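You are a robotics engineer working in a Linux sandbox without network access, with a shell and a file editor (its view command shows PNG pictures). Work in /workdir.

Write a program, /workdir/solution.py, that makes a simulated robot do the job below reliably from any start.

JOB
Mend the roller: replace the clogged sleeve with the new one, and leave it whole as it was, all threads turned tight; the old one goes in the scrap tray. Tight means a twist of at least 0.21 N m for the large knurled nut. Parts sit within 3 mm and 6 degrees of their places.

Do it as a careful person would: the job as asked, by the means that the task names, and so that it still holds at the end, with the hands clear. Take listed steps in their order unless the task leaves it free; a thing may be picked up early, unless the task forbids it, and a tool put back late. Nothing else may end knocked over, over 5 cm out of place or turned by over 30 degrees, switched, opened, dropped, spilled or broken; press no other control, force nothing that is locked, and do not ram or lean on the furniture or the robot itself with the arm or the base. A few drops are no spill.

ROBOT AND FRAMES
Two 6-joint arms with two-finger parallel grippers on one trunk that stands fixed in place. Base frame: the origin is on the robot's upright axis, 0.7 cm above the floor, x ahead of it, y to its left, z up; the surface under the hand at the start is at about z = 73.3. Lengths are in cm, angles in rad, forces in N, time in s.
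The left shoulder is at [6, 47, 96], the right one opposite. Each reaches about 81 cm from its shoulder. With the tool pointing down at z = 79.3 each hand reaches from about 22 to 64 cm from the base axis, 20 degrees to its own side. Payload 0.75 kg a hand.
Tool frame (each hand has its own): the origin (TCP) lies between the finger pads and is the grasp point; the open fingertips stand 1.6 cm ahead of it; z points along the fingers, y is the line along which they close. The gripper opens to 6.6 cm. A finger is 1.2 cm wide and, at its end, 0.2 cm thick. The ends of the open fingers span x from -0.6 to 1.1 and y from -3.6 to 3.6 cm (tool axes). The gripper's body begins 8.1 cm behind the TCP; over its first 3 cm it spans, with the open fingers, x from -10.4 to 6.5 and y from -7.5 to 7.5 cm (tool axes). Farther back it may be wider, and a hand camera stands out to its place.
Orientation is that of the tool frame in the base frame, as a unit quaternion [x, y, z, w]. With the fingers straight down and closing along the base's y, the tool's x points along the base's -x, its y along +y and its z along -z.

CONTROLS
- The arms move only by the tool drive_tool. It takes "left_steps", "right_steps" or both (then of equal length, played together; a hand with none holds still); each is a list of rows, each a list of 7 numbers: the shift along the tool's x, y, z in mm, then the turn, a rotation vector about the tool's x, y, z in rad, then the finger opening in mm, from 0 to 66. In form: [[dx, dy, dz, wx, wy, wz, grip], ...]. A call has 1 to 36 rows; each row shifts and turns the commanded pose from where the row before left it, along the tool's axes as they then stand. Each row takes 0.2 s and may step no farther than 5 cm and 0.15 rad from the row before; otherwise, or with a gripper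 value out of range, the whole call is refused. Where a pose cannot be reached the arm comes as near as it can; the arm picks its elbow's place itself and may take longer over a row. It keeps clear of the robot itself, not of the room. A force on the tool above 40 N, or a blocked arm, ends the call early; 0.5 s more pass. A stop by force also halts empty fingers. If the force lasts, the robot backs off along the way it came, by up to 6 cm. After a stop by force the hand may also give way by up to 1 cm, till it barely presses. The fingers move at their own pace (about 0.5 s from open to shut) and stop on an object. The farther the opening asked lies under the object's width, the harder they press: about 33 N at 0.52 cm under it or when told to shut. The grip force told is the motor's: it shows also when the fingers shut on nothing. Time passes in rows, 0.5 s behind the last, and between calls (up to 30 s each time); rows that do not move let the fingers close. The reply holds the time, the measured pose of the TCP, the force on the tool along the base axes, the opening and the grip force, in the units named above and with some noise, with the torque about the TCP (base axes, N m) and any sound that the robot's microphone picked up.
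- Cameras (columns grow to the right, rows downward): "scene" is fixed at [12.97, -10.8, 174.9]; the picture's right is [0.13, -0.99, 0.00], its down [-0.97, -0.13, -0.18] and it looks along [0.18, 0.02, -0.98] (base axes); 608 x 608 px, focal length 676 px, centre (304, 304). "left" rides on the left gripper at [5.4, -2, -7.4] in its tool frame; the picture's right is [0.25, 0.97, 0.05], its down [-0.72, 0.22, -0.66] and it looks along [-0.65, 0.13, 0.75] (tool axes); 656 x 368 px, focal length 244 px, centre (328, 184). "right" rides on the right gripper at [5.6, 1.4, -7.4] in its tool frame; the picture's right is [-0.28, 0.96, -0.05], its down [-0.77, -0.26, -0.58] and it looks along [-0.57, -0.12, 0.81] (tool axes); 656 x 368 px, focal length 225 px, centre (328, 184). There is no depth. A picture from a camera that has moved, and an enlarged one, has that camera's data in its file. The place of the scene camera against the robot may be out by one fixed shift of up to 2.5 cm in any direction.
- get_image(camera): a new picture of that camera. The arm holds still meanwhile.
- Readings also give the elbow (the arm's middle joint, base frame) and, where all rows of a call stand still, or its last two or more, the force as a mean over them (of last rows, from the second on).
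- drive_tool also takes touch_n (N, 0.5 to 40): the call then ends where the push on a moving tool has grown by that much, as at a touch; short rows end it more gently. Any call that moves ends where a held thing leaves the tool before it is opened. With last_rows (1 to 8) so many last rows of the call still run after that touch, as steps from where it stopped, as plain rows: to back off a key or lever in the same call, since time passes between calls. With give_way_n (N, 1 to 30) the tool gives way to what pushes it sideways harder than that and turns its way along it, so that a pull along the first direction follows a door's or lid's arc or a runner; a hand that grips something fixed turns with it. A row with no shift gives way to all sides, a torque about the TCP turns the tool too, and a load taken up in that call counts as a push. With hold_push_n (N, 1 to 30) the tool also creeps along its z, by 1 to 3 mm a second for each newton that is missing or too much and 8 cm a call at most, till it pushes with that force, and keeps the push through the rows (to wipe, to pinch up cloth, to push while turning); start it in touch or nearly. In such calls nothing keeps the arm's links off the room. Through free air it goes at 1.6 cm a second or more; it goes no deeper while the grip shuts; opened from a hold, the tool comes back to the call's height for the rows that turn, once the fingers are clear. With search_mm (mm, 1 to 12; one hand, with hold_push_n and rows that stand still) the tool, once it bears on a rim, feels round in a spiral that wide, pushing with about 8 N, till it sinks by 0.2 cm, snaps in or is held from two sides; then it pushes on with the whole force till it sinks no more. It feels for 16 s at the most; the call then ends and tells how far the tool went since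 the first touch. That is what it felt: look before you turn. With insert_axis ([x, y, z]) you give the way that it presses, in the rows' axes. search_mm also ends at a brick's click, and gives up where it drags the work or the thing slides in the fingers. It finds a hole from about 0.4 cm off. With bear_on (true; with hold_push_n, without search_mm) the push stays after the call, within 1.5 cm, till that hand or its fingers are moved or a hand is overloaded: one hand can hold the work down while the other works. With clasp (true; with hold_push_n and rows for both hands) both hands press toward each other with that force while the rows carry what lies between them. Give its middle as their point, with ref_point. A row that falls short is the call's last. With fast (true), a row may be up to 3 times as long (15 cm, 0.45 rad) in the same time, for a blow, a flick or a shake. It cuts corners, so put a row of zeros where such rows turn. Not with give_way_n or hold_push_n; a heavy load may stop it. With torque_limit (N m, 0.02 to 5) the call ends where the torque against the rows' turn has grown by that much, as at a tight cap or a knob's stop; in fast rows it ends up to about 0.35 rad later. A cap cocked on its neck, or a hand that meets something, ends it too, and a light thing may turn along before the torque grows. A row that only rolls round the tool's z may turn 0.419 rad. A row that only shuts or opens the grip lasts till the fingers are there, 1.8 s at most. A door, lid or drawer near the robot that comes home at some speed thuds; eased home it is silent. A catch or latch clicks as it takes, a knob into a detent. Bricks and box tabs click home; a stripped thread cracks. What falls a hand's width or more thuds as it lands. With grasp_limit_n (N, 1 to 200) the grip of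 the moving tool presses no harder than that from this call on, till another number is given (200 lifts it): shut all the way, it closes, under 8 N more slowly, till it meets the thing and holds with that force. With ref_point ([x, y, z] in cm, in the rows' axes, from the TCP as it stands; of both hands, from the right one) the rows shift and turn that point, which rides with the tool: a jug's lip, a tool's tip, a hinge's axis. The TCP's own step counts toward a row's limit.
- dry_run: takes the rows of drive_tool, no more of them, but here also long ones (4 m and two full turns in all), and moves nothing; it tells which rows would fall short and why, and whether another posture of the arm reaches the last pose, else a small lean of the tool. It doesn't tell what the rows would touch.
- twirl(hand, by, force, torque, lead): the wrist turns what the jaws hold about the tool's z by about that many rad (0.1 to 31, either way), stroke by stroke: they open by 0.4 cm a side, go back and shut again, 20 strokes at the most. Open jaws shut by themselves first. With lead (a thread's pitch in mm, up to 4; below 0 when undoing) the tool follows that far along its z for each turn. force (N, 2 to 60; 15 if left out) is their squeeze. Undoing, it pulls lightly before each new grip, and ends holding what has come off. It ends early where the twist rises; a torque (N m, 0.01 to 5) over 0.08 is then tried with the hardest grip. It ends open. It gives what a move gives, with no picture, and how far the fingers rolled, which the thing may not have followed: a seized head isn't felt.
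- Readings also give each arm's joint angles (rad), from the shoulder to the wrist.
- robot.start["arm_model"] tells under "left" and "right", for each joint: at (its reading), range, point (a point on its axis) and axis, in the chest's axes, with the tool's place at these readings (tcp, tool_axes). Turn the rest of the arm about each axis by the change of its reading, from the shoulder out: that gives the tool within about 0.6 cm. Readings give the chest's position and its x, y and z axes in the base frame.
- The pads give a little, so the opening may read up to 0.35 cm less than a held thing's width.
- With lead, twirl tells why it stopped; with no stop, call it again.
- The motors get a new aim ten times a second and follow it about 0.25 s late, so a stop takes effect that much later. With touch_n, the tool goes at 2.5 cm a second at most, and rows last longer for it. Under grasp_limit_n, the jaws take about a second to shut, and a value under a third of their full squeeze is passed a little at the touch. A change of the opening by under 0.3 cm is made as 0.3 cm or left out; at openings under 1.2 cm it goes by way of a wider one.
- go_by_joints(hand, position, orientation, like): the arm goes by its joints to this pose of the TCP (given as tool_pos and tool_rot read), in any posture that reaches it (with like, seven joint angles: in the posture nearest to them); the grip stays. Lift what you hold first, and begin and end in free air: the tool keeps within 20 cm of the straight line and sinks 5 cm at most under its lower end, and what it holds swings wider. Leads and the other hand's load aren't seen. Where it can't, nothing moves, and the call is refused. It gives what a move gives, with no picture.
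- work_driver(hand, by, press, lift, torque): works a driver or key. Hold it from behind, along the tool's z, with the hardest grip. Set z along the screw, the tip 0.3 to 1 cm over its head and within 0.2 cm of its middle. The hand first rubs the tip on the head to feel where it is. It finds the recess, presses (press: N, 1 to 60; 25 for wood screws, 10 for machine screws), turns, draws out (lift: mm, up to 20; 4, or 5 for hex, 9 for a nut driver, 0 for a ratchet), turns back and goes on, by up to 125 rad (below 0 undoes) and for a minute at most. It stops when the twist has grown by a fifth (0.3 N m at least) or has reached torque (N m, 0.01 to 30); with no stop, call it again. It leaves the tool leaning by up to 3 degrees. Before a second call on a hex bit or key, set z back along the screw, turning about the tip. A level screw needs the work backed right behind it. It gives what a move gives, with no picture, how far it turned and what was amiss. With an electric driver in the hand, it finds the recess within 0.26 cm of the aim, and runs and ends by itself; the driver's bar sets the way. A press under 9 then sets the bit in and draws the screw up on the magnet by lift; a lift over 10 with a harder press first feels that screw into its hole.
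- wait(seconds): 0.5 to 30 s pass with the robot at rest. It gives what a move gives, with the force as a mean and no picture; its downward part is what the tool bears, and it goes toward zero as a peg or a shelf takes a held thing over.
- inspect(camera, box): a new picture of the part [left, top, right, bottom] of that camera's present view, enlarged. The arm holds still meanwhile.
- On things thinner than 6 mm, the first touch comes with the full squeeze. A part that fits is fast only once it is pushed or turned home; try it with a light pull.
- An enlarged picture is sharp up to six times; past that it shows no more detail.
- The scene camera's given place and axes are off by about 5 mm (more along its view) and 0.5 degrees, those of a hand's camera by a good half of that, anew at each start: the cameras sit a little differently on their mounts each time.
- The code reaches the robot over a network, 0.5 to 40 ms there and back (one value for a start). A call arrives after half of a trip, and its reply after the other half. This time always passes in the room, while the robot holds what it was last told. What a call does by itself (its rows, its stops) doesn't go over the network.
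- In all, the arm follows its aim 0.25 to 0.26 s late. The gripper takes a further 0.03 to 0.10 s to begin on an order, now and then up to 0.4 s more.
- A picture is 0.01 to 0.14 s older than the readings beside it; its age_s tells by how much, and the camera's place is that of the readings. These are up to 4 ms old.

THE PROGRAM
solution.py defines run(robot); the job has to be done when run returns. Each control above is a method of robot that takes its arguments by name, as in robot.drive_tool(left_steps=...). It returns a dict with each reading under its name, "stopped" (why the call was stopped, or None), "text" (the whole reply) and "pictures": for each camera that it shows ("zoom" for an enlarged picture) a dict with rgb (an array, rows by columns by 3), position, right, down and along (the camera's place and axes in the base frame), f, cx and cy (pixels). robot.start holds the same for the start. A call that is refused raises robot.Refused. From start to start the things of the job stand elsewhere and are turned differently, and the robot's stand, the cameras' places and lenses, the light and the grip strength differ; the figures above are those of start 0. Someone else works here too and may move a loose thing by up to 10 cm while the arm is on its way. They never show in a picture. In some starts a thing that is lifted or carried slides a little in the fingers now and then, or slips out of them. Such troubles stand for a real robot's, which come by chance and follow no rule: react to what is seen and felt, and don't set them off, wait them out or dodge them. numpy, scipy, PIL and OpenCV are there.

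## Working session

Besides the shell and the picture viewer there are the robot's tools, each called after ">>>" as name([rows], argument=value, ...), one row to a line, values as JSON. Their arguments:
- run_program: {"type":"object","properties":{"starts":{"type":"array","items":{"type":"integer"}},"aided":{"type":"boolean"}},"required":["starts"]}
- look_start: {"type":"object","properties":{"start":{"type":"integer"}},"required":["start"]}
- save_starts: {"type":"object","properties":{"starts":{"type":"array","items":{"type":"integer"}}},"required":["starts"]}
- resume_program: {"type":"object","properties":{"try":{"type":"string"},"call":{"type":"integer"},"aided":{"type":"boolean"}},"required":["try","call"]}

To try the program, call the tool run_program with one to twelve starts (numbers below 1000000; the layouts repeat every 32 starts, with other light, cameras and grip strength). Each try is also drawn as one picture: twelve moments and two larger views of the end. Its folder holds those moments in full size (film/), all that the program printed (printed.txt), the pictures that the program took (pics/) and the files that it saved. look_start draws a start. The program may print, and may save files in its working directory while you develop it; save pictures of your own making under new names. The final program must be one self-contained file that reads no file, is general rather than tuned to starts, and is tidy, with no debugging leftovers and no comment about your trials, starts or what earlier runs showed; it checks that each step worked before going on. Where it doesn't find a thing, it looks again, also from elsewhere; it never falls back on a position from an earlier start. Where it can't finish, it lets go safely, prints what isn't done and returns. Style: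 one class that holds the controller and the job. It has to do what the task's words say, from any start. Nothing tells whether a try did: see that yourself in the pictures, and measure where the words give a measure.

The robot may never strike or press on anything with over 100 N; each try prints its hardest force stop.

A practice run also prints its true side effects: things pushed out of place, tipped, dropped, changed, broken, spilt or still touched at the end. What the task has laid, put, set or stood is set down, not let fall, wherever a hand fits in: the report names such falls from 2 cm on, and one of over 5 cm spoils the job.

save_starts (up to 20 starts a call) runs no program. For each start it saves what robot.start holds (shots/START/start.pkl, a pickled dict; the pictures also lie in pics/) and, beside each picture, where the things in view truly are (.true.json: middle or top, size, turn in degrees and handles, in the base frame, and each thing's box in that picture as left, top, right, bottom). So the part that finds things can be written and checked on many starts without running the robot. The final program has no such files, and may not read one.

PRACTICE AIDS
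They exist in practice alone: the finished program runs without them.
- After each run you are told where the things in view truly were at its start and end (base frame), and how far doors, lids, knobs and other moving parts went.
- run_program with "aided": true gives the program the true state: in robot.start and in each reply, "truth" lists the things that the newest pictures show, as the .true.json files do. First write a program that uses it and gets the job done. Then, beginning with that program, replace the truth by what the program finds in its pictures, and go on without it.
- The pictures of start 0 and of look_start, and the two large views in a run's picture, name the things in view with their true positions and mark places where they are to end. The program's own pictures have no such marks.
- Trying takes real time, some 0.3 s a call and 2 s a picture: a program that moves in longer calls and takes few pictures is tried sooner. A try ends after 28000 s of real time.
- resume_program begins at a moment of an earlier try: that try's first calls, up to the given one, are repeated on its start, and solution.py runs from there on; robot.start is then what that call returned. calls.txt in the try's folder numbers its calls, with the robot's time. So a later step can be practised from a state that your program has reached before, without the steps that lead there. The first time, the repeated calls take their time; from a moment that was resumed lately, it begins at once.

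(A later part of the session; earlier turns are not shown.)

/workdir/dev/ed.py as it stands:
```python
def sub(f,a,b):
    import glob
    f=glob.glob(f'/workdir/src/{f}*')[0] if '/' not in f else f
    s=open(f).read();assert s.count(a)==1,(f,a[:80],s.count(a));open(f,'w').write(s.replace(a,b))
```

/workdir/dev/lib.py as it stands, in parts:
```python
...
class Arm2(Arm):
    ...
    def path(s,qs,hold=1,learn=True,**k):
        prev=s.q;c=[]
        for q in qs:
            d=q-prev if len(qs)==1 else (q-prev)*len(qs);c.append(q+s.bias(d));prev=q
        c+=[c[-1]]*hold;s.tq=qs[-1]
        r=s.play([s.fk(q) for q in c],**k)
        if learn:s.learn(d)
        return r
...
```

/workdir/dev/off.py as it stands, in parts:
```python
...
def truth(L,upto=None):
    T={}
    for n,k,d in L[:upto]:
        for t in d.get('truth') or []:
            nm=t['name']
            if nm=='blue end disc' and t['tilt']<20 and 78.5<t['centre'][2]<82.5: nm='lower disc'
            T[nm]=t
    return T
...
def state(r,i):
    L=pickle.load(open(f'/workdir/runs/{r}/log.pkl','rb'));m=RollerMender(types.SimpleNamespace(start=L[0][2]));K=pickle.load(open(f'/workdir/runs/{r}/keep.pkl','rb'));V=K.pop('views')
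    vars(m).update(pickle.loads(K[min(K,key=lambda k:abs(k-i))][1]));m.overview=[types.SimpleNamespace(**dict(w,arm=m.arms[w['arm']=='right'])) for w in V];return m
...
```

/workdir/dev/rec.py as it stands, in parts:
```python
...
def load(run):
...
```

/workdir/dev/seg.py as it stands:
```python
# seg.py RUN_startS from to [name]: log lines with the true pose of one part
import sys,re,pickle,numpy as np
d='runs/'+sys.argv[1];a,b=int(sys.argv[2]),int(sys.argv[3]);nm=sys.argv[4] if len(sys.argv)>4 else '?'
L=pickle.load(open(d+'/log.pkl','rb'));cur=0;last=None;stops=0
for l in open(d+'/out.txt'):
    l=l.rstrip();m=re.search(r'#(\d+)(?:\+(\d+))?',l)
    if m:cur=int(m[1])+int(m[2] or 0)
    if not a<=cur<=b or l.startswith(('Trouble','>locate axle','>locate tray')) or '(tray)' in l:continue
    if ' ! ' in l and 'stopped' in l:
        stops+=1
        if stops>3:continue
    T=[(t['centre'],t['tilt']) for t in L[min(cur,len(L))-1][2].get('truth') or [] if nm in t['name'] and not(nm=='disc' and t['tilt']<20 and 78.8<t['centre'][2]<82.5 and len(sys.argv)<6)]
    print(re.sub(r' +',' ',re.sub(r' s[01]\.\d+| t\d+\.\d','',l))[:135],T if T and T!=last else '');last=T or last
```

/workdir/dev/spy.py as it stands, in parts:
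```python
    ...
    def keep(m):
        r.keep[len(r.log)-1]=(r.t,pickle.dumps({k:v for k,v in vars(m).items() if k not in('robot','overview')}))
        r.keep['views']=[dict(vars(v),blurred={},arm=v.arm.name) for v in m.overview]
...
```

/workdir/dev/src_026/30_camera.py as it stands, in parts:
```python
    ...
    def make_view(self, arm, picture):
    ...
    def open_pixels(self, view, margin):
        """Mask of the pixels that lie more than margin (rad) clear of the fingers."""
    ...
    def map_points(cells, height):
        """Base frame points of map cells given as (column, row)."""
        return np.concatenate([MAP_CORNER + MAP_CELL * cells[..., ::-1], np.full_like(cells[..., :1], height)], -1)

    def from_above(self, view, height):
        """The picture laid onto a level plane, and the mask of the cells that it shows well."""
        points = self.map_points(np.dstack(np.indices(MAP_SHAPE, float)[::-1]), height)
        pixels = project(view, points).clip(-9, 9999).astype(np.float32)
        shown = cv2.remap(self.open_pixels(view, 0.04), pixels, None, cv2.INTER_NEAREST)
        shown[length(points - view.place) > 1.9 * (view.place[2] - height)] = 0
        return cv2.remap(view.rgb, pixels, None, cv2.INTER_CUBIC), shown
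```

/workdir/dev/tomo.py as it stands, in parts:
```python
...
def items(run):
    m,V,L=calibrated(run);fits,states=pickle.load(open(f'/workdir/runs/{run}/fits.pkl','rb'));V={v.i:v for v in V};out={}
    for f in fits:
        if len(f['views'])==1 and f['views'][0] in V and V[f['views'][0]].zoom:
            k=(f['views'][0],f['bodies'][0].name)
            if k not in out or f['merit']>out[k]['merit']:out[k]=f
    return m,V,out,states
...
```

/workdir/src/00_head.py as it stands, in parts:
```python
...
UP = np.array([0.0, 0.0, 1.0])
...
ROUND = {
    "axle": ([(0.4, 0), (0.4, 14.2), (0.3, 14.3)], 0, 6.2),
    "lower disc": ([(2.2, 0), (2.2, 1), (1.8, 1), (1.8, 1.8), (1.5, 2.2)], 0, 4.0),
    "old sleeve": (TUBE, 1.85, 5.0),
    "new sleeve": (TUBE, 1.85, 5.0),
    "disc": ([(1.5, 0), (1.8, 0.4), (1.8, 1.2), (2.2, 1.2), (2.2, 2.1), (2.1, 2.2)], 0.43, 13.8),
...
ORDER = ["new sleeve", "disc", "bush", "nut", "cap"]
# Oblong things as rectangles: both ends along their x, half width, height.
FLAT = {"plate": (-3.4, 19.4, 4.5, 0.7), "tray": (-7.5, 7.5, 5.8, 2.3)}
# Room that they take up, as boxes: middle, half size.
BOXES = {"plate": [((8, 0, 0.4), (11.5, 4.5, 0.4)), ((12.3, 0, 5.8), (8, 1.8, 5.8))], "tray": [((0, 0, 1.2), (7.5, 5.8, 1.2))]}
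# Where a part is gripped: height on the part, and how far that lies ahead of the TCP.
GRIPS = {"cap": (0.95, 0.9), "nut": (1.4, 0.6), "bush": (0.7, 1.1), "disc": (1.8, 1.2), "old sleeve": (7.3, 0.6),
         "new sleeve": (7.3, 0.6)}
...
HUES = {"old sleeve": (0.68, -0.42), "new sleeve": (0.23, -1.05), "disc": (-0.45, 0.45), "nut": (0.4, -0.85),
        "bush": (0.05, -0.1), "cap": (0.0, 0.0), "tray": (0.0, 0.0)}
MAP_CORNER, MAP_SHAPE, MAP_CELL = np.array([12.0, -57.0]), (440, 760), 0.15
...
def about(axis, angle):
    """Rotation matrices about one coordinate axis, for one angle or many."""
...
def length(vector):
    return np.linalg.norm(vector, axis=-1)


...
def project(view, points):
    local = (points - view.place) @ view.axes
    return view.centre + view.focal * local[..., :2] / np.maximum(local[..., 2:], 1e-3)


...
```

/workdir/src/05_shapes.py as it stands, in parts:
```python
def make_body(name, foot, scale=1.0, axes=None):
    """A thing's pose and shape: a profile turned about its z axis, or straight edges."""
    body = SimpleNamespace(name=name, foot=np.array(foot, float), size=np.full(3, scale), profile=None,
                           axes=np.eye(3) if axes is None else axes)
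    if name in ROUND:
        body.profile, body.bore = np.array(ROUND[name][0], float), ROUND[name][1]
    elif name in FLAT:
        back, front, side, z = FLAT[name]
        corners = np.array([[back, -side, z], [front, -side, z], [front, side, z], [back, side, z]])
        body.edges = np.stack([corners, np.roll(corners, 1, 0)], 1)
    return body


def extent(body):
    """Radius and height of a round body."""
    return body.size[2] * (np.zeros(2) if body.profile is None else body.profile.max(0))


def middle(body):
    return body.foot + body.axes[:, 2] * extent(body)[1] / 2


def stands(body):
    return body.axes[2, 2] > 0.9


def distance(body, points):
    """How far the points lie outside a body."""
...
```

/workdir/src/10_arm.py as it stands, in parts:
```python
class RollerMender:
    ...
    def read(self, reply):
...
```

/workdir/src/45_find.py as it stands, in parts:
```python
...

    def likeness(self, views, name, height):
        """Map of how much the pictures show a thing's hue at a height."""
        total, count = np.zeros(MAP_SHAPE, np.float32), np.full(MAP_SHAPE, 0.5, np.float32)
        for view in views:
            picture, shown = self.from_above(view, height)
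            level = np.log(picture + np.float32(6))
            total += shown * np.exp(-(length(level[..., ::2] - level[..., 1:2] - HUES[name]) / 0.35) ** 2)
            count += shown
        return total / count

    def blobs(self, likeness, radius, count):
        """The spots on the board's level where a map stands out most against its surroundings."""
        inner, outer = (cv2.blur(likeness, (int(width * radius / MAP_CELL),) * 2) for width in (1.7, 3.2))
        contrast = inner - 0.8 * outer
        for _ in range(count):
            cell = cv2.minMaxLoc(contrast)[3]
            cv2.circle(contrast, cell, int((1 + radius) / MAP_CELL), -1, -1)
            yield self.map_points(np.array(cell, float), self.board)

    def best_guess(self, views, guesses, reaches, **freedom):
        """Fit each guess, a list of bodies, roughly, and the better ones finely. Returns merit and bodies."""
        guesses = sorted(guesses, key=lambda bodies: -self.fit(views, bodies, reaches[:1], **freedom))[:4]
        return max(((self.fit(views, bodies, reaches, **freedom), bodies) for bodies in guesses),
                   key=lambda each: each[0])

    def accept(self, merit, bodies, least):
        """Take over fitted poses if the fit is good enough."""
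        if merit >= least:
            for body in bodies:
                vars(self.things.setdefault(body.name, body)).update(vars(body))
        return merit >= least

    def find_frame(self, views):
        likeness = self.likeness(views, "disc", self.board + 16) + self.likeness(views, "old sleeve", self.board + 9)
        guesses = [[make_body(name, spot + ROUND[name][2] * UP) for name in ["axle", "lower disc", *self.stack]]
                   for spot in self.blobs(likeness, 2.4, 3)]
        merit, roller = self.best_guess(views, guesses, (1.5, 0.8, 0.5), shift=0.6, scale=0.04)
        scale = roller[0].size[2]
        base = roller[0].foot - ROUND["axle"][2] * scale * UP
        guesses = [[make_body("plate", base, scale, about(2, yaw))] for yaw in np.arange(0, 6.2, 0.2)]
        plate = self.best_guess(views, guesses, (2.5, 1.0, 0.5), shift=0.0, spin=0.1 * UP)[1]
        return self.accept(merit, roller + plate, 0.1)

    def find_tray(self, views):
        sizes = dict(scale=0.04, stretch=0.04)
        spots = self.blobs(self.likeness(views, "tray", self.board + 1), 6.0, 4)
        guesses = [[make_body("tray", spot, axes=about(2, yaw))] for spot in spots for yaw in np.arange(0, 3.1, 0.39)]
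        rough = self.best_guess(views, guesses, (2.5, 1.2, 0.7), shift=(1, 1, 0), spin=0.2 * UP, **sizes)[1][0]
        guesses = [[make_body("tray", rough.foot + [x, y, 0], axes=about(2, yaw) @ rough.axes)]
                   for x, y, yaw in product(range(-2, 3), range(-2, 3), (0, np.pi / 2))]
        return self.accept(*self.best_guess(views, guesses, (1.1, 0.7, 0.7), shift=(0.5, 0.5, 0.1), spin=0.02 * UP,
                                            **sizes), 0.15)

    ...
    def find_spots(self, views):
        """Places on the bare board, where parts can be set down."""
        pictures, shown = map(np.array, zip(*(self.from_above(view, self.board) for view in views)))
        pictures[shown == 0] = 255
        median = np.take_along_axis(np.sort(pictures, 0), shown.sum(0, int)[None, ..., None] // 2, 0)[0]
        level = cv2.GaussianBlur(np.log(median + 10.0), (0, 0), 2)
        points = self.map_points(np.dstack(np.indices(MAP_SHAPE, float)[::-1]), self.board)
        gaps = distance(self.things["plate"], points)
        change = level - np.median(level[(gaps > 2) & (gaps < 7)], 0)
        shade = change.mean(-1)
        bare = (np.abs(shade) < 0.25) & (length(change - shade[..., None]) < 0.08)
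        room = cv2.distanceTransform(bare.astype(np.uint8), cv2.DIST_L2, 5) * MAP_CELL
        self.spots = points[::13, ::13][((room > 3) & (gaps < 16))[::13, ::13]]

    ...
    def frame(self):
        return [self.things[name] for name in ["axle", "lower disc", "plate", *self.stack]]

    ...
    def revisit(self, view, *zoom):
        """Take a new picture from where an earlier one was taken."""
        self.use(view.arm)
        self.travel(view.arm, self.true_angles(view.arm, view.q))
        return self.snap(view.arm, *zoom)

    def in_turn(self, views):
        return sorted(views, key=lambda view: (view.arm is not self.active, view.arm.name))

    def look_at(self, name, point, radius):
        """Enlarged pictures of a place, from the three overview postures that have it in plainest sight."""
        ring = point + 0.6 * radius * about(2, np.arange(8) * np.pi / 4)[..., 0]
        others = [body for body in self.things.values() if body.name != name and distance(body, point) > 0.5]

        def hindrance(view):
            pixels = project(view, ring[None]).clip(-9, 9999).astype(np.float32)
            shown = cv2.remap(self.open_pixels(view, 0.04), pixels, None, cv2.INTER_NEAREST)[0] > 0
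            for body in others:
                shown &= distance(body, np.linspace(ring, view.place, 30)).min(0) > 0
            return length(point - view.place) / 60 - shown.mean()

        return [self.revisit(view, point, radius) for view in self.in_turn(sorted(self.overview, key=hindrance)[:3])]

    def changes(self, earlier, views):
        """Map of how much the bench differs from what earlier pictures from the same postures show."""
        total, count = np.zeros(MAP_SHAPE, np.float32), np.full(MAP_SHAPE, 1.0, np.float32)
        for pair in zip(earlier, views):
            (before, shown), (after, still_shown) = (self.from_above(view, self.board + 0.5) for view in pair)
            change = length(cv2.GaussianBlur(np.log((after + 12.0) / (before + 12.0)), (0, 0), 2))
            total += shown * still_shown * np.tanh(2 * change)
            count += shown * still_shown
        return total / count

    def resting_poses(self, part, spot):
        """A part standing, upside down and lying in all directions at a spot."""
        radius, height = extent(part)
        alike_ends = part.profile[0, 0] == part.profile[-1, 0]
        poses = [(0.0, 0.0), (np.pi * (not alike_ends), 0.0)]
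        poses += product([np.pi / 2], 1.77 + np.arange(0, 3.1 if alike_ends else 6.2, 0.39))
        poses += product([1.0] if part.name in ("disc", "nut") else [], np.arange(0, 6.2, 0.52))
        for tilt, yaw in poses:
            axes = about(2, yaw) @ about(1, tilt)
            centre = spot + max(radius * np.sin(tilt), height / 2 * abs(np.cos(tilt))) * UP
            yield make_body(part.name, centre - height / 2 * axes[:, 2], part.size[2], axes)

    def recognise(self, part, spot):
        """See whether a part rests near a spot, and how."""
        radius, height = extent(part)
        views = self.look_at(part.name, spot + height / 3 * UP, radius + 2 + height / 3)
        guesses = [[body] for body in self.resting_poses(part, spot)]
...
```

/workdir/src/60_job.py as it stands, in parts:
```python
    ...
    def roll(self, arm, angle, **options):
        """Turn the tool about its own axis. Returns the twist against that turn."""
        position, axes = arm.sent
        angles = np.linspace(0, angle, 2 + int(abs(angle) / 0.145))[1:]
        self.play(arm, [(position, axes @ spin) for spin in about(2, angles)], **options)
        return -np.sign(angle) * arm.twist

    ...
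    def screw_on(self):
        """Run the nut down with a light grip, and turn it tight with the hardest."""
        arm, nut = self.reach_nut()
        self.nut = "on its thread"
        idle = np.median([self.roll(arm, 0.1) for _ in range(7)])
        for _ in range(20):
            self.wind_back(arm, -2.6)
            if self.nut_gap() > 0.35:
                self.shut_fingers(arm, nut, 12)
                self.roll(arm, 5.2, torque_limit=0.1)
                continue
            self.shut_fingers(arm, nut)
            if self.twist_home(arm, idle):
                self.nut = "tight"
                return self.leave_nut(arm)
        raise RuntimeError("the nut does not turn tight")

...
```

```bash
cd /workdir && python3 dev/seg.py 030_start20 88 1230 cap | grep -v "axle lower\|settle left" | cut -c1-150; echo; python3 dev/seg.py 030_start19 880 1260 clogged | grep -v "axle lower\|settle left"| cut -c1-150
```

```text
 press left [ 39.65 2.59 100.5 ] 12.50 =0.01 #86+3 e[ 0.1 -0.1 -0.1] F[-2. 2. -6.] w1.80 [([39.4, 2.3, 99.4], 0)]
 accept 0.48 (cap) 0.15 =True #91+0 d[0.1 0.3 0.2] 
 check_hold left = #89+2 d[ 0.1 -0.1 -0.3] tilt[ 0.1 -0.1 -0. ] 
 choose_spot left =[29.55 -6.3 75.4 ] #91+0 
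DROP cap [33.98 -1.84 98.59] 
 ! 92 138.9 heard: thud, thud 
 ! 93 140.7 heard: thud 
park RAISED the cap slipped out of the fingers 
>free_hand #94 [([19.9, -8.3, 5.5], 90)]
>locate cap #140 
 >is_on_axle cap #140 
 accept 0.08 (cap) 0.17 =False #160+0 d[ 53.3 50.1 -17.9] 
 >recognise cap [34.02 -1.99 75.4 ] #160 
 accept 0.07 (cap) 0.17 =False #178+0 d[ -9.4 -3.7 -230. ] 
 >search cap #178 
 >recognise cap [12. 53.25 75.4 ] #256 
 accept 0.10 (cap) 0.17 =False #277+0 d[-224.5 527.5 -210.6] 
 >recognise cap [13.65 54.6 75.4 ] #277 
 accept 0.12 (cap) 0.17 =False #295+0 d[-214. 555.5 -212.1] 
 >recognise cap [ 58.05 -23.7 75.4 ] #295 
 accept 0.09 (cap) 0.17 =False #312+0 d[ 240.1 -224.1 -224.8] 
 >recognise cap [59.85 23.85 75.4 ] #312 
 accept 0.20 (cap) 0.17 =True #332+0 d[ 242.3 237.2 -197.4] 
>park cap #332 
 choose_grip cap (([58.25 21.74 78.82] 4.00) ([43.2 -8.25 75.4 ] 4.50)) =(19845.26 left ([1.31 0. 1.22])) #332+0 
 >lay_ready cap #332 
 choose_grip cap (([58.25 21.74 78.82] 4.00)) =(0.72 left ([-0.66 -0. 0.83])) #332+0 
 accept 0.10 (cap) 0.18 =False #343+0 d[-11.5 2.6 1.6] 
 lay_ready RAISED the cap is not where it was 
park RAISED the cap is not where it was 
>free_hand #343 
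>locate cap #377 
 >is_on_axle cap #377 
 >recognise cap [59.25 21.91 75.4 ] #377 
 accept 0.12 (cap) 0.17 =False #397+0 d[11.5 -0.5 -4.6] 
 >search cap #397 
 >recognise cap [ 53.85 -21.15 75.4 ] #467 
 accept 0.07 (cap) 0.17 =False #480+0 d[ -45.3 -423.5 -22.5] 
 >recognise cap [ 51. -17.4 75.4] #480 
 accept 0.10 (cap) 0.17 =False #499+0 d[ -74.9 -387.3 -16.8] 
 >recognise cap [12.75 54.3 75.4 ] #499 
 accept 0.10 (cap) 0.17 =False #518+0 d[-455.8 320.6 -15.2] 
 >recognise cap [50.25 28.05 75.4 ] #518 
 accept 0.14 (cap) 0.17 =False #537+0 d[-83.1 65.8 -26.6] 
 >recognise cap [60.15 23.85 75.4 ] #537 
 accept 0.19 (cap) 0.17 =True #556+0 d[ 0.6 1.3 -1.3] 
>park cap #556 
 choose_grip cap (([58.31 21.87 78.69] 4.00) ([43.2 -8.25 75.4 ] 4.50)) =(46069.23 left ([1.3 0. 1.27])) #556+0 
 >lay_ready cap #556 
 choose_grip cap (([58.31 21.87 78.69] 4.00)) =(0.68 left ([-0.65 -0. 0.73])) #556+0 
 accept 0.17 (cap) 0.18 =False #565+0 d[-1.1 2.3 -0.7] 
 lay_ready RAISED the cap is not where it was 
park RAISED the cap is not where it was 
>free_hand #565 
>locate cap #599 
 >is_on_axle cap #599 
 >recognise cap [59.32 21.98 75.4 ] #599 
 accept 0.14 (cap) 0.17 =False #619+0 d[11.2 -1.9 -3.3] 
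 >search cap #619 
 >recognise cap [ 51. -17.1 75.4] #696 
 accept 0.10 (cap) 0.17 =False #714+0 d[-107.8 -395.3 -25.2] 
 >recognise cap [13.5 54.45 75.4 ] #714 
 accept 0.11 (cap) 0.17 =False #735+0 d[-455.5 306.2 -14. ] 
 >recognise cap [ 53.7 -21. 75.4] #735 
 accept 0.08 (cap) 0.17 =False #755+0 d[ -43.1 -428.7 -29.8] 
 >recognise cap [ 57.3 -23.55 75.4 ] #755 
 accept 0.12 (cap) 0.17 =False #770+0 d[ -12.2 -459.4 -27.6] 
 >recognise cap [73.5 28.35 75.4 ] #770 
 accept 0.12 (cap) 0.17 =False #785+0 d[136.5 60.4 -20. ] 
 >recognise cap [ 77.85 -42. 75.4 ] #785 
 accept 0.06 (cap) 0.17 =False #805+0 d[ 190. -633.6 -35.1] 
locate RAISED the cap is nowhere in sight 
>locate cap #805 
 >is_on_axle cap #805 
 >recognise cap [59.32 21.98 75.4 ] #805 
 accept 0.14 (cap) 0.17 =False #823+0 d[12.3 4. -6. ] 
 >search cap #823 
 >recognise cap [ 53.7 -21.15 75.4 ] #899 
 accept 0.09 (cap) 0.17 =False #914+0 d[ -37.7 -410.2 -22.5] 
 >recognise cap [ 51. -17.55 75.4 ] #914 
 accept 0.10 (cap) 0.17 =False #929+0 d[ -80.8 -404.5 -6.1] 
 >recognise cap [59.85 23.7 75.4 ] #929 
 accept 0.19 (cap) 0.17 =True #950+0 d[ 2.4 2.5 -1.9] 
>park cap #950 
 choose_grip cap (([58.56 22.13 78.5 ] 4.00) ([43.2 -8.25 75.4 ] 4.50)) =(49020.16 left ([1.3 0. 1.27])) #950+0 
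 >lay_ready cap #950 
 choose_grip cap (([58.56 22.13 78.5 ] 4.00)) =(0.67 left ([-0.65 -0. 0.73])) #950+0 
 accept 0.18 (cap) 0.18 =True #962+0 d[-5.5 -2.2 -3.8] 
 ! 965 1082.4 left hand out of reach, approached as far as the arm can: row 1 (row 1: joint 2 at its end (1 is at the shoulder); short  
 ! 966 1083.2 left hand out of reach, approached as far as the arm can: row 1 (row 1: joint 2 at its end (1 is at the shoulder); short  
 ! 967 1083.9 left hand out of reach, approached as far as the arm can: row 1 (row 1: joint 2 at its end (1 is at the shoulder); short  
 ! 968 1084.7 left hand out of reach, approached as far as the arm can: row 1 (row 1: joint 2 at its end (1 is at the shoulder); short  
 ! 969 1085.7 left hand out of reach, approached as far as the arm can: row 1 (row 1: joint 2 at its end (1 is at the shoulder); short  
 settle RAISED the left hand is held up 
 lay_ready RAISED the left hand is held up 
park RAISED the left hand is held up 
>free_hand #974 
>locate cap #1010 
 >is_on_axle cap #1010 
 >recognise cap [58.93 22.05 75.4 ] #1010 
 accept 0.10 (cap) 0.17 =False #1030+0 d[ 10.4 -1.1 -22.4] 
 >search cap #1030 
 >recognise cap [59.25 8.55 75.4 ] #1114 
 accept 0.11 (cap) 0.17 =False #1133+0 d[ 2.6 -127.4 -31. ] 
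 >recognise cap [58.95 11.4 75.4 ] #1133 
 accept 0.12 (cap) 0.17 =False #1146+0 d[ 34.5 -107.7 -14.6] 
 >recognise cap [57. 27.45 75.4 ] #1146 
 accept 0.15 (cap) 0.17 =False #1166+0 d[ 1.9 59.5 -35.3] 
 >recognise cap [61.05 -1.35 75.4 ] #1166 
 accept 0.11 (cap) 0.17 =False #1185+0 d[ 20.7 -232.2 -25.4] 
 >recognise cap [60.9 1.5 75.4] #1185 
 accept 0.11 (cap) 0.17 =False #1204+0 d[ 18.8 -204.2 -26.6] 
 >recognise cap [59.4 6.45 75.4 ] #1204 
 accept 0.11 (cap) 0.17 =False #1220+0 d[ 38.9 -162.6 -15.1] 
locate RAISED the cap is nowhere in sight 
>locate cap #1220 
 >is_on_axle cap #1220 
 >recognise cap [58.93 22.05 75.4 ] #1220 

 accept 0.32 (old sleeve) 0.15 =True #880+0 d[ 0. -1.1 0.1] [([42.1, 8.1, 103.9], 0)]
 check_hold left = #878+2 d[-0.6 -0.3 0.5] tilt[ 0. -0.2 -0. ] 
DROP old sleeve [36.41 -5.03 98.21] 
 ! 881 1029.3 heard: thud 
scrap RAISED the old sleeve slipped out of the fingers 
>free_hand #883 [([37.0, 1.9, 78.9], 87)]
>locate old sleeve #919 
 >is_on_axle old sleeve #919 
 >recognise old sleeve [36.43 -5.27 75.6 ] #919 
 accept 0.04 (old sleeve) 0.17 =False #937+0 d[ 1.4 59.8 -205.6] 
 >search old sleeve #937 
 >recognise old sleeve [40.05 -0.3 75.6 ] #1016 
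 accept 0.03 (old sleeve) 0.17 =False #1036+0 d[ 35.8 43.7 -219.9] 
 >recognise old sleeve [35.7 5.25 75.6 ] #1036 
 accept 0.07 (old sleeve) 0.17 =False #1049+0 d[ 47.3 144.7 -186.8] 
 >recognise old sleeve [45.45 12.75 75.6 ] #1049 
 accept 0.11 (old sleeve) 0.17 =False #1070+0 d[ 124.7 203.5 -191. ] 
 >recognise old sleeve [44.85 4.95 75.6 ] #1070 
 accept 0.05 (old sleeve) 0.17 =False #1090+0 d[ 68.9 91. -215.1] 
 >recognise old sleeve [39.9 -5.4 75.6] #1090 
 accept 0.05 (old sleeve) 0.17 =False #1109+0 d[ 41.5 -80. -191.1] 
 >recognise old sleeve [47.55 17.4 75.6 ] #1109 
 accept 0.10 (old sleeve) 0.17 =False #1129+0 d[ 105.1 274.4 -215. ] 
locate RAISED the old sleeve is nowhere in sight 
>locate old sleeve #1129 
 >is_on_axle old sleeve #1129 
 >recognise old sleeve [36.43 -5.27 75.6 ] #1129 
 accept 0.03 (old sleeve) 0.17 =False #1149+0 d[ 14.5 53.1 -190. ] 
 >search old sleeve #1149 
 >recognise old sleeve [40.05 -0.3 75.6 ] #1221 
 accept 0.11 (old sleeve) 0.17 =False #1242+0 d[ 60.9 22.1 -201.6] 
 >recognise old sleeve [35.7 5.1 75.6] #1242 
 accept 0.34 (old sleeve) 0.17 =True #1260+0 d[ 44.2 38.5 -199.4] 
>scrap #1260 
 choose_grip old sleeve (([40.86 -1.45 78.37] 4.00) ([ 33.23 -13.08 75.87] 4.50)) =(1.62 right ([-5.91 -0. 5.08])) #1260+0 
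 choose_grip old sleeve (([40.86 -1.45 78.37] 4.00) ([ 33.23 -13.08 75.87] 4.50)) =(1.62 right ([-5.91 -0. 5.08])) #1260+0 
```

```bash
cd /workdir && python3 - <<'E'
import pickle,glob,collections,re
C=collections.Counter()
for f in glob.glob('runs/0[23][0678]*/log.pkl'):
    for n,k,d in pickle.load(open(f,'rb')):
        if d.get('stopped'):C[n,re.sub(r'[\d.]+','N',str(d['stopped']))[:110],'torque_limit' in k]+=1
for k,v in C.items():print(v,k)
import sys;sys.path.insert(0,'dev')
from ed import sub
sub('00_','''# Oblong things as rectangles: both ends along their x, half width, height.
FLAT = {"plate": (-3.4, 19.4, 4.5, 0.7), "tray": (-7.5, 7.5, 5.8, 2.3)}
# Room that they take up, as boxes: middle, half size.
BOXES = {"plate": [((8, 0, 0.4), (11.5, 4.5, 0.4)), ((12.3, 0, 5.8), (8, 1.8, 5.8))], "tray": [((0, 0, 1.2), (7.5, 5.8, 1.2))]}
''','''TRAY_RIM = np.array([[-7.5, -5.8, 2.3], [7.5, -5.8, 2.3], [7.5, 5.8, 2.3], [-7.5, 5.8, 2.3]])
# Room that the roller's stand with the handle and the tray take up, as boxes: middle, half size.
BOXES = {"stand": [((8, 0, 0.4), (11.5, 4.5, 0.4)), ((12.3, 0, 5.8), (8, 2, 5.8))],
         "tray": [((0, 0, 1.2), (7.5, 5.8, 1.2))]}
''')
sub('00_','''"tray": (0.0, 0.0)}''','''"tray": (0.0, 0.0), "handle": (1.0, -0.1)}''')
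sub('05_','''    elif name in FLAT:
        back, front, side, z = FLAT[name]
        corners = np.array([[back, -side, z], [front, -side, z], [front, side, z], [back, side, z]])
        body.edges = np.stack([corners, np.roll(corners, 1, 0)], 1)
''','''    elif name == "tray":
        body.edges = np.stack([TRAY_RIM, np.roll(TRAY_RIM, 1, 0)], 1)
''')
for f in('src/45_find.py','src/60_job.py'):
    s=open(f).read();open(f,'w').write(s.replace('"plate"','"stand"'))
s=open('src/45_find.py').read()
def block(s,a,b,new):
    i=s.index(a);j=s.index(b,i+5) if b else len(s);return s[:i]+new+s[j:]
s=block(s,'    def likeness(','    def blobs','''    def likeness(self, views, name, height, earlier=None):
        """Map of how much the pictures show a thing's hue at a height, where earlier ones showed something else."""
        total, count = np.zeros(MAP_SHAPE, np.float32), np.full(MAP_SHAPE, 3.0 if earlier else 0.5, np.float32)
        for k, view in enumerate(views):
            picture, shown = self.from_above(view, height)
            level = np.log(picture + np.float32(6))
            alike = np.exp(-(length(level[..., ::2] - level[..., 1:2] - HUES[name]) / 0.35) ** 2)
            if earlier:
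                picture, was_shown = self.from_above(earlier[k], height)
                low, high = (np.log(bound(picture, np.ones((5, 5))) + np.float32(6)) for bound in (cv2.erode, cv2.dilate))
                alike = (0.2 + alike) * np.tanh(3 * length(level - level.clip(low, high)))
                shown = shown * was_shown
            total += shown * alike
            count += shown
        return total / count

''')
s=block(s,'    def find_frame(','    def find_tray','''    def find_frame(self, views):
        scale = self.things["axle"].size[2] if self.measured else 1.0
        marks = [("disc", 16 if "disc" in self.stack else 5.5)] + [(name, 9) for name in self.stack[:1]]
        likeness = sum(self.likeness(views, name, self.board + height) for name, height in marks)
        guesses = [[make_body(name, spot + ROUND[name][2] * scale * UP, scale) for name in ["axle", "lower disc", *self.stack]]
                   for spot in self.blobs(likeness, 2.4, 3)]
        merit, roller = self.best_guess(views, guesses, (1.5, 0.8, 0.5), shift=0.6, scale=0.04 * (not self.measured))
        scale = roller[0].size[2]
        base = roller[0].foot - ROUND["axle"][2] * scale * UP
        ways = about(2, np.arange(0, 2 * np.pi, 0.03))
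        cells = (base[:2] + np.linspace(8, 17, 10)[:, None, None] * ways[:, :2, 0] - MAP_CORNER) / MAP_CELL
        handle = cv2.blur(self.likeness(views, "handle", base[2] + 10), (9, 9))
        way = cv2.remap(handle, np.float32(cells[..., ::-1]), None, cv2.INTER_LINEAR).mean(0).argmax()
        return self.accept(merit, roller + [make_body("stand", base, scale, ways[way])], 0.1)

''')
s=block(s,'    def look_at(',None,'''    def look_at(self, name, point, radius):
        """Enlarged pictures of a place, from three overview postures that lie apart and have it in plain sight."""
        ring = point + 0.6 * radius * about(2, np.arange(8) * np.pi / 4)[..., 0]
        others = [body for body in self.things.values() if body.name != name and distance(body, point) > 0.5]
        chosen = []

        def hindrance(view):
            pixels = project(view, ring[None]).clip(-9, 9999).astype(np.float32)
            shown = cv2.remap(self.open_pixels(view, 0.04), pixels, None, cv2.INTER_NEAREST)[0] > 0
            for body in others:
                shown &= distance(body, np.linspace(ring, view.place, 30)).min(0) > 0
            nearness = sum(np.exp(-length(view.place - other.place) / 8) for other in chosen)
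            return length(point - view.place) / 60 - shown.mean() + nearness

        for _ in range(3):
            chosen.append(min(self.overview, key=hindrance))
        return [self.revisit(view, point, radius) for view in self.in_turn(chosen)]

    @staticmethod
    def resting_poses(part, spot):
        """A part standing, upside down and lying in all directions at a spot."""
        radius, height = extent(part)
        alike_ends = part.profile[0, 0] == part.profile[-1, 0]
        poses = [(0.0, 0.0), *product([np.pi / 2], 1.77 + np.arange(0, 3.1 if alike_ends else 6.2, 0.39))]
        if part.name in ("disc", "nut"):
            poses += [(np.pi, 0.0), *product([1.0], np.arange(0, 6.2, 0.52))]
        for (tilt, yaw), slide in product(poses, (-3, 0, 3) if height > 5 else [0]):
            axes = about(2, yaw) @ about(1, tilt)
            centre = spot + max(radius * np.sin(tilt), height / 2 * abs(np.cos(tilt))) * UP
            yield make_body(part.name, centre + (slide * np.sin(tilt) - height / 2) * axes[:, 2], part.size[2], axes)

    def recognise(self, part, spot):
        """See whether a part rests near a spot, and how."""
        radius, height = extent(part)
        views = self.look_at(part.name, spot + height / 3 * UP, radius + 2 + height / 3)
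        reaches, shift = (0.8 + height / 5, 0.6, 0.4), (0.7 + height / 15, 0.7 + height / 15, 0.3)
        standing, *fallen = ([body] for body in self.resting_poses(part, spot))
        merit, bodies = self.best_guess(views, [standing, [copy(standing[0])]], reaches, shift=shift)
        other = self.best_guess(views, fallen, reaches, shift=shift, spin=0.1)
        if other[0] > merit + 0.02 and not stands(other[1][0]):
            merit, bodies = other
        rests = self.table < middle(bodies[0])[2] < self.board + max(radius, height / 2) + 1.5
        return rests and self.accept(merit, bodies, 0.22)

    def is_in_place(self, name):
        """See whether a thing is where it is thought to be."""
        body = self.things[name]
        if name == "tray":
            views = self.look_at(name, body.foot + UP, 10)
            return self.accept(*self.best_guess(views, [[copy(body)]], (1.2, 0.7), shift=(0.5, 0.5, 0.1)), 0.25)
        if name == "axle":
            views = self.look_at(name, body.foot + (10 if self.stack else 3) * UP, 9)
            guesses = [[copy(each) for each in self.frame()]]
            return self.accept(*self.best_guess(views, guesses, (1.2, 0.6, 0.4), shift=(0.5, 0.5, 0.1)), 0.12)
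        return self.recognise(body, np.r_[middle(body)[:2], self.board])

    def is_on_axle(self, name):
        """See whether a part has slid down the axle."""
        part = self.things[name]
        seat, axle = self.seat(name)[0], self.things["axle"]
        if ORDER.index(name.replace("old", "new")) != len(self.stack) or distance(axle, middle(part)) > 12:
            return False
        guess = make_body(name, seat, part.size[2])
        views = self.look_at(name, middle(guess), 3 + extent(part)[1] / 2)
        return self.accept(*self.best_guess(views, [[guess]], (1.0, 0.6, 0.4), shift=(0.1, 0.1, 0.3)), 0.17)

    def search(self, name):
        """Go over the whole bench again for a thing."""
        earlier = self.in_turn(self.overview)
        views = [self.revisit(view) for view in earlier]
        if name in ("axle", "tray"):
            return self.find_tray(views) if name == "tray" else self.find_frame(views)
        part = self.things[name]
        radius, height = extent(part)
        changes = self.likeness(views, name, self.board + min(radius, height / 2), earlier)
        for body in self.things.values():
            if body.profile is not None and body.name not in self.doubtful:
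                changes[distance(body, self.map_grid(self.board + 1)) < 0.7] = 0
        return any(self.recognise(part, spot) for spot in self.blobs(changes, radius + 0.2, 5))

    def locate(self, name):
        """Make sure of a thing's place."""
        if name in GRIPS and self.is_on_axle(name):
            self.stack.append(name)
        elif not self.is_in_place(name) and not self.search(name):
            raise RuntimeError(f"the {name} is nowhere in sight")
        self.doubtful.remove(name)

''')
s=s.replace("self.map_points(np.dstack(np.indices(MAP_SHAPE, float)[::-1]), self.board)","self.map_grid(self.board)")
open('src/45_find.py','w').write(s)
sub('30_','''    def from_above(''','''    def map_grid(self, height):
        return self.map_points(np.dstack(np.indices(MAP_SHAPE, float)[::-1]), height)

    def from_above(''')
sub('30_',"points = self.map_points(np.dstack(np.indices(MAP_SHAPE, float)[::-1]), height)","points = self.map_grid(height)")
E
sed -i "s/'plate'/'stand'/" dev/t3.py
cat > dev/rs.py <<'E'
# replay searches and recognitions of a run offline
exec(open('/workdir/dev/off.py').read())
import re
BOXES['plate']=BOXES['stand']
TN={'cap':'black tip cap','nut':'large knurled nut','bush':'steel bush','disc':'blue end disc','new sleeve':'new sleeve','old sleeve':'clogged sleeve'}
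for d in sorted(sum((glob.glob(f'runs/{a}') for a in sys.argv[1:]),[])):
    r=d[5:];t=open(d+'/out.txt').read()
    if '>recognise' not in t:continue
    L=pickle.load(open(d+'/log.pkl','rb'));F=sorted([f for f in glob.glob(d+'/pics/*.png') if not f.split('/')[-1].startswith('000')],key=lambda f:int(f.split('/')[-1].split('_')[0]))
    I=[i for i,(n,k,x) in enumerate(L) if i for p in (x.get('pictures') or {})];file=dict(zip(I[::-1],F[::-1]))
    K=[k for k in pickle.load(open(d+'/keep.pkl','rb')) if k!='views']
    def pics(m,i,n):
        V=[]
        for j in range(i,len(L)):
            nm,k,x=L[j]
            if 'left_tool_pos' in x:m.read(x)
            if nm in('get_image','inspect'):
                V.append(m.make_view(m.arms[k['camera']=='right'],dict(next(iter(x['pictures'].values())),rgb=cv2.imread(file[j])[...,::-1])))
                if len(V)==n:return V,truth(L,j+1)
    for kind,name,spot,i in re.findall(r'>(search|recognise) ([a-z ]+?) (\[.*\] )?#(\d+)',t)[:14]:
        i=int(i);m=state(r,max(k for k in K if k<i));part=m.things[name]
        V,T=pics(m,i,16 if kind=='search' else 3);c=np.array(T[TN[name]]['centre']);tilt=T[TN[name]]['tilt']
        off=m.things['axle'].foot[:2]-T['lower disc' if 'lower disc' in T else 'clogged sleeve']['centre'][:2];c[:2]+=off
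        if kind=='search':
            earlier=[min((o for o in m.overview if o.arm is v.arm),key=lambda o:length(o.q-v.q)) for v in V];it=iter(V)
            m.in_turn=lambda x:earlier;m.revisit=lambda v:next(it);S=[];m.recognise=lambda p,s:S.append(s);m.search(name)
            print(r,i,'SEARCH',name,'z%.0f'%c[2],length((np.array(S)-c)[:,:2]).round(1))
        else:
            spot=np.array(spot.strip('[] ').split(),float);m.look_at=lambda *a:V;M=[];bg=m.best_guess
            def rec(*a,**k):o=bg(*a,**k);M.append(o);return o
            m.best_guess=rec;ok=m.recognise(part,spot)
            print(r,i,name,'off %.1f tilt %d ->'%(length((spot-c)[:2]),tilt),ok,' | '.join('%.2f t%d e%.1f z%.1f'%(o[0],np.degrees(np.arccos(o[1][0].axes[2,2].clip(-1,1))),length((middle(o[1][0])-c)[:2]),middle(o[1][0])[2]-m.board) for o in M),flush=True)
E
export OMP_NUM_THREADS=1 OPENBLAS_NUM_THREADS=1; (python3 dev/rs.py 028_start6 '030_start1[2-6]' > /tmp/a.txt 2>&1 &  python3 dev/rs.py '030_start1[7-9]' 030_start20 >/tmp/b.txt 2>&1; wait); cat /tmp/a.txt /tmp/b.txt | sed 's/_start/ /'
```

```text
Traceback (most recent call last):
  File "/workdir/dev/rs.py", line 4, in <module>
    BOXES['plate']=BOXES['stand']
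                   ~~~~~^^^^^^^^^
KeyError: 'stand'
Traceback (most recent call last):
  File "/workdir/dev/rs.py", line 4, in <module>
    BOXES['plate']=BOXES['stand']
                   ~~~~~^^^^^^^^^
KeyError: 'stand'Traceback (most recent call last):
  File "<stdin>", line 4, in <module>
ValueError: too many values to unpack (expected 3)
```

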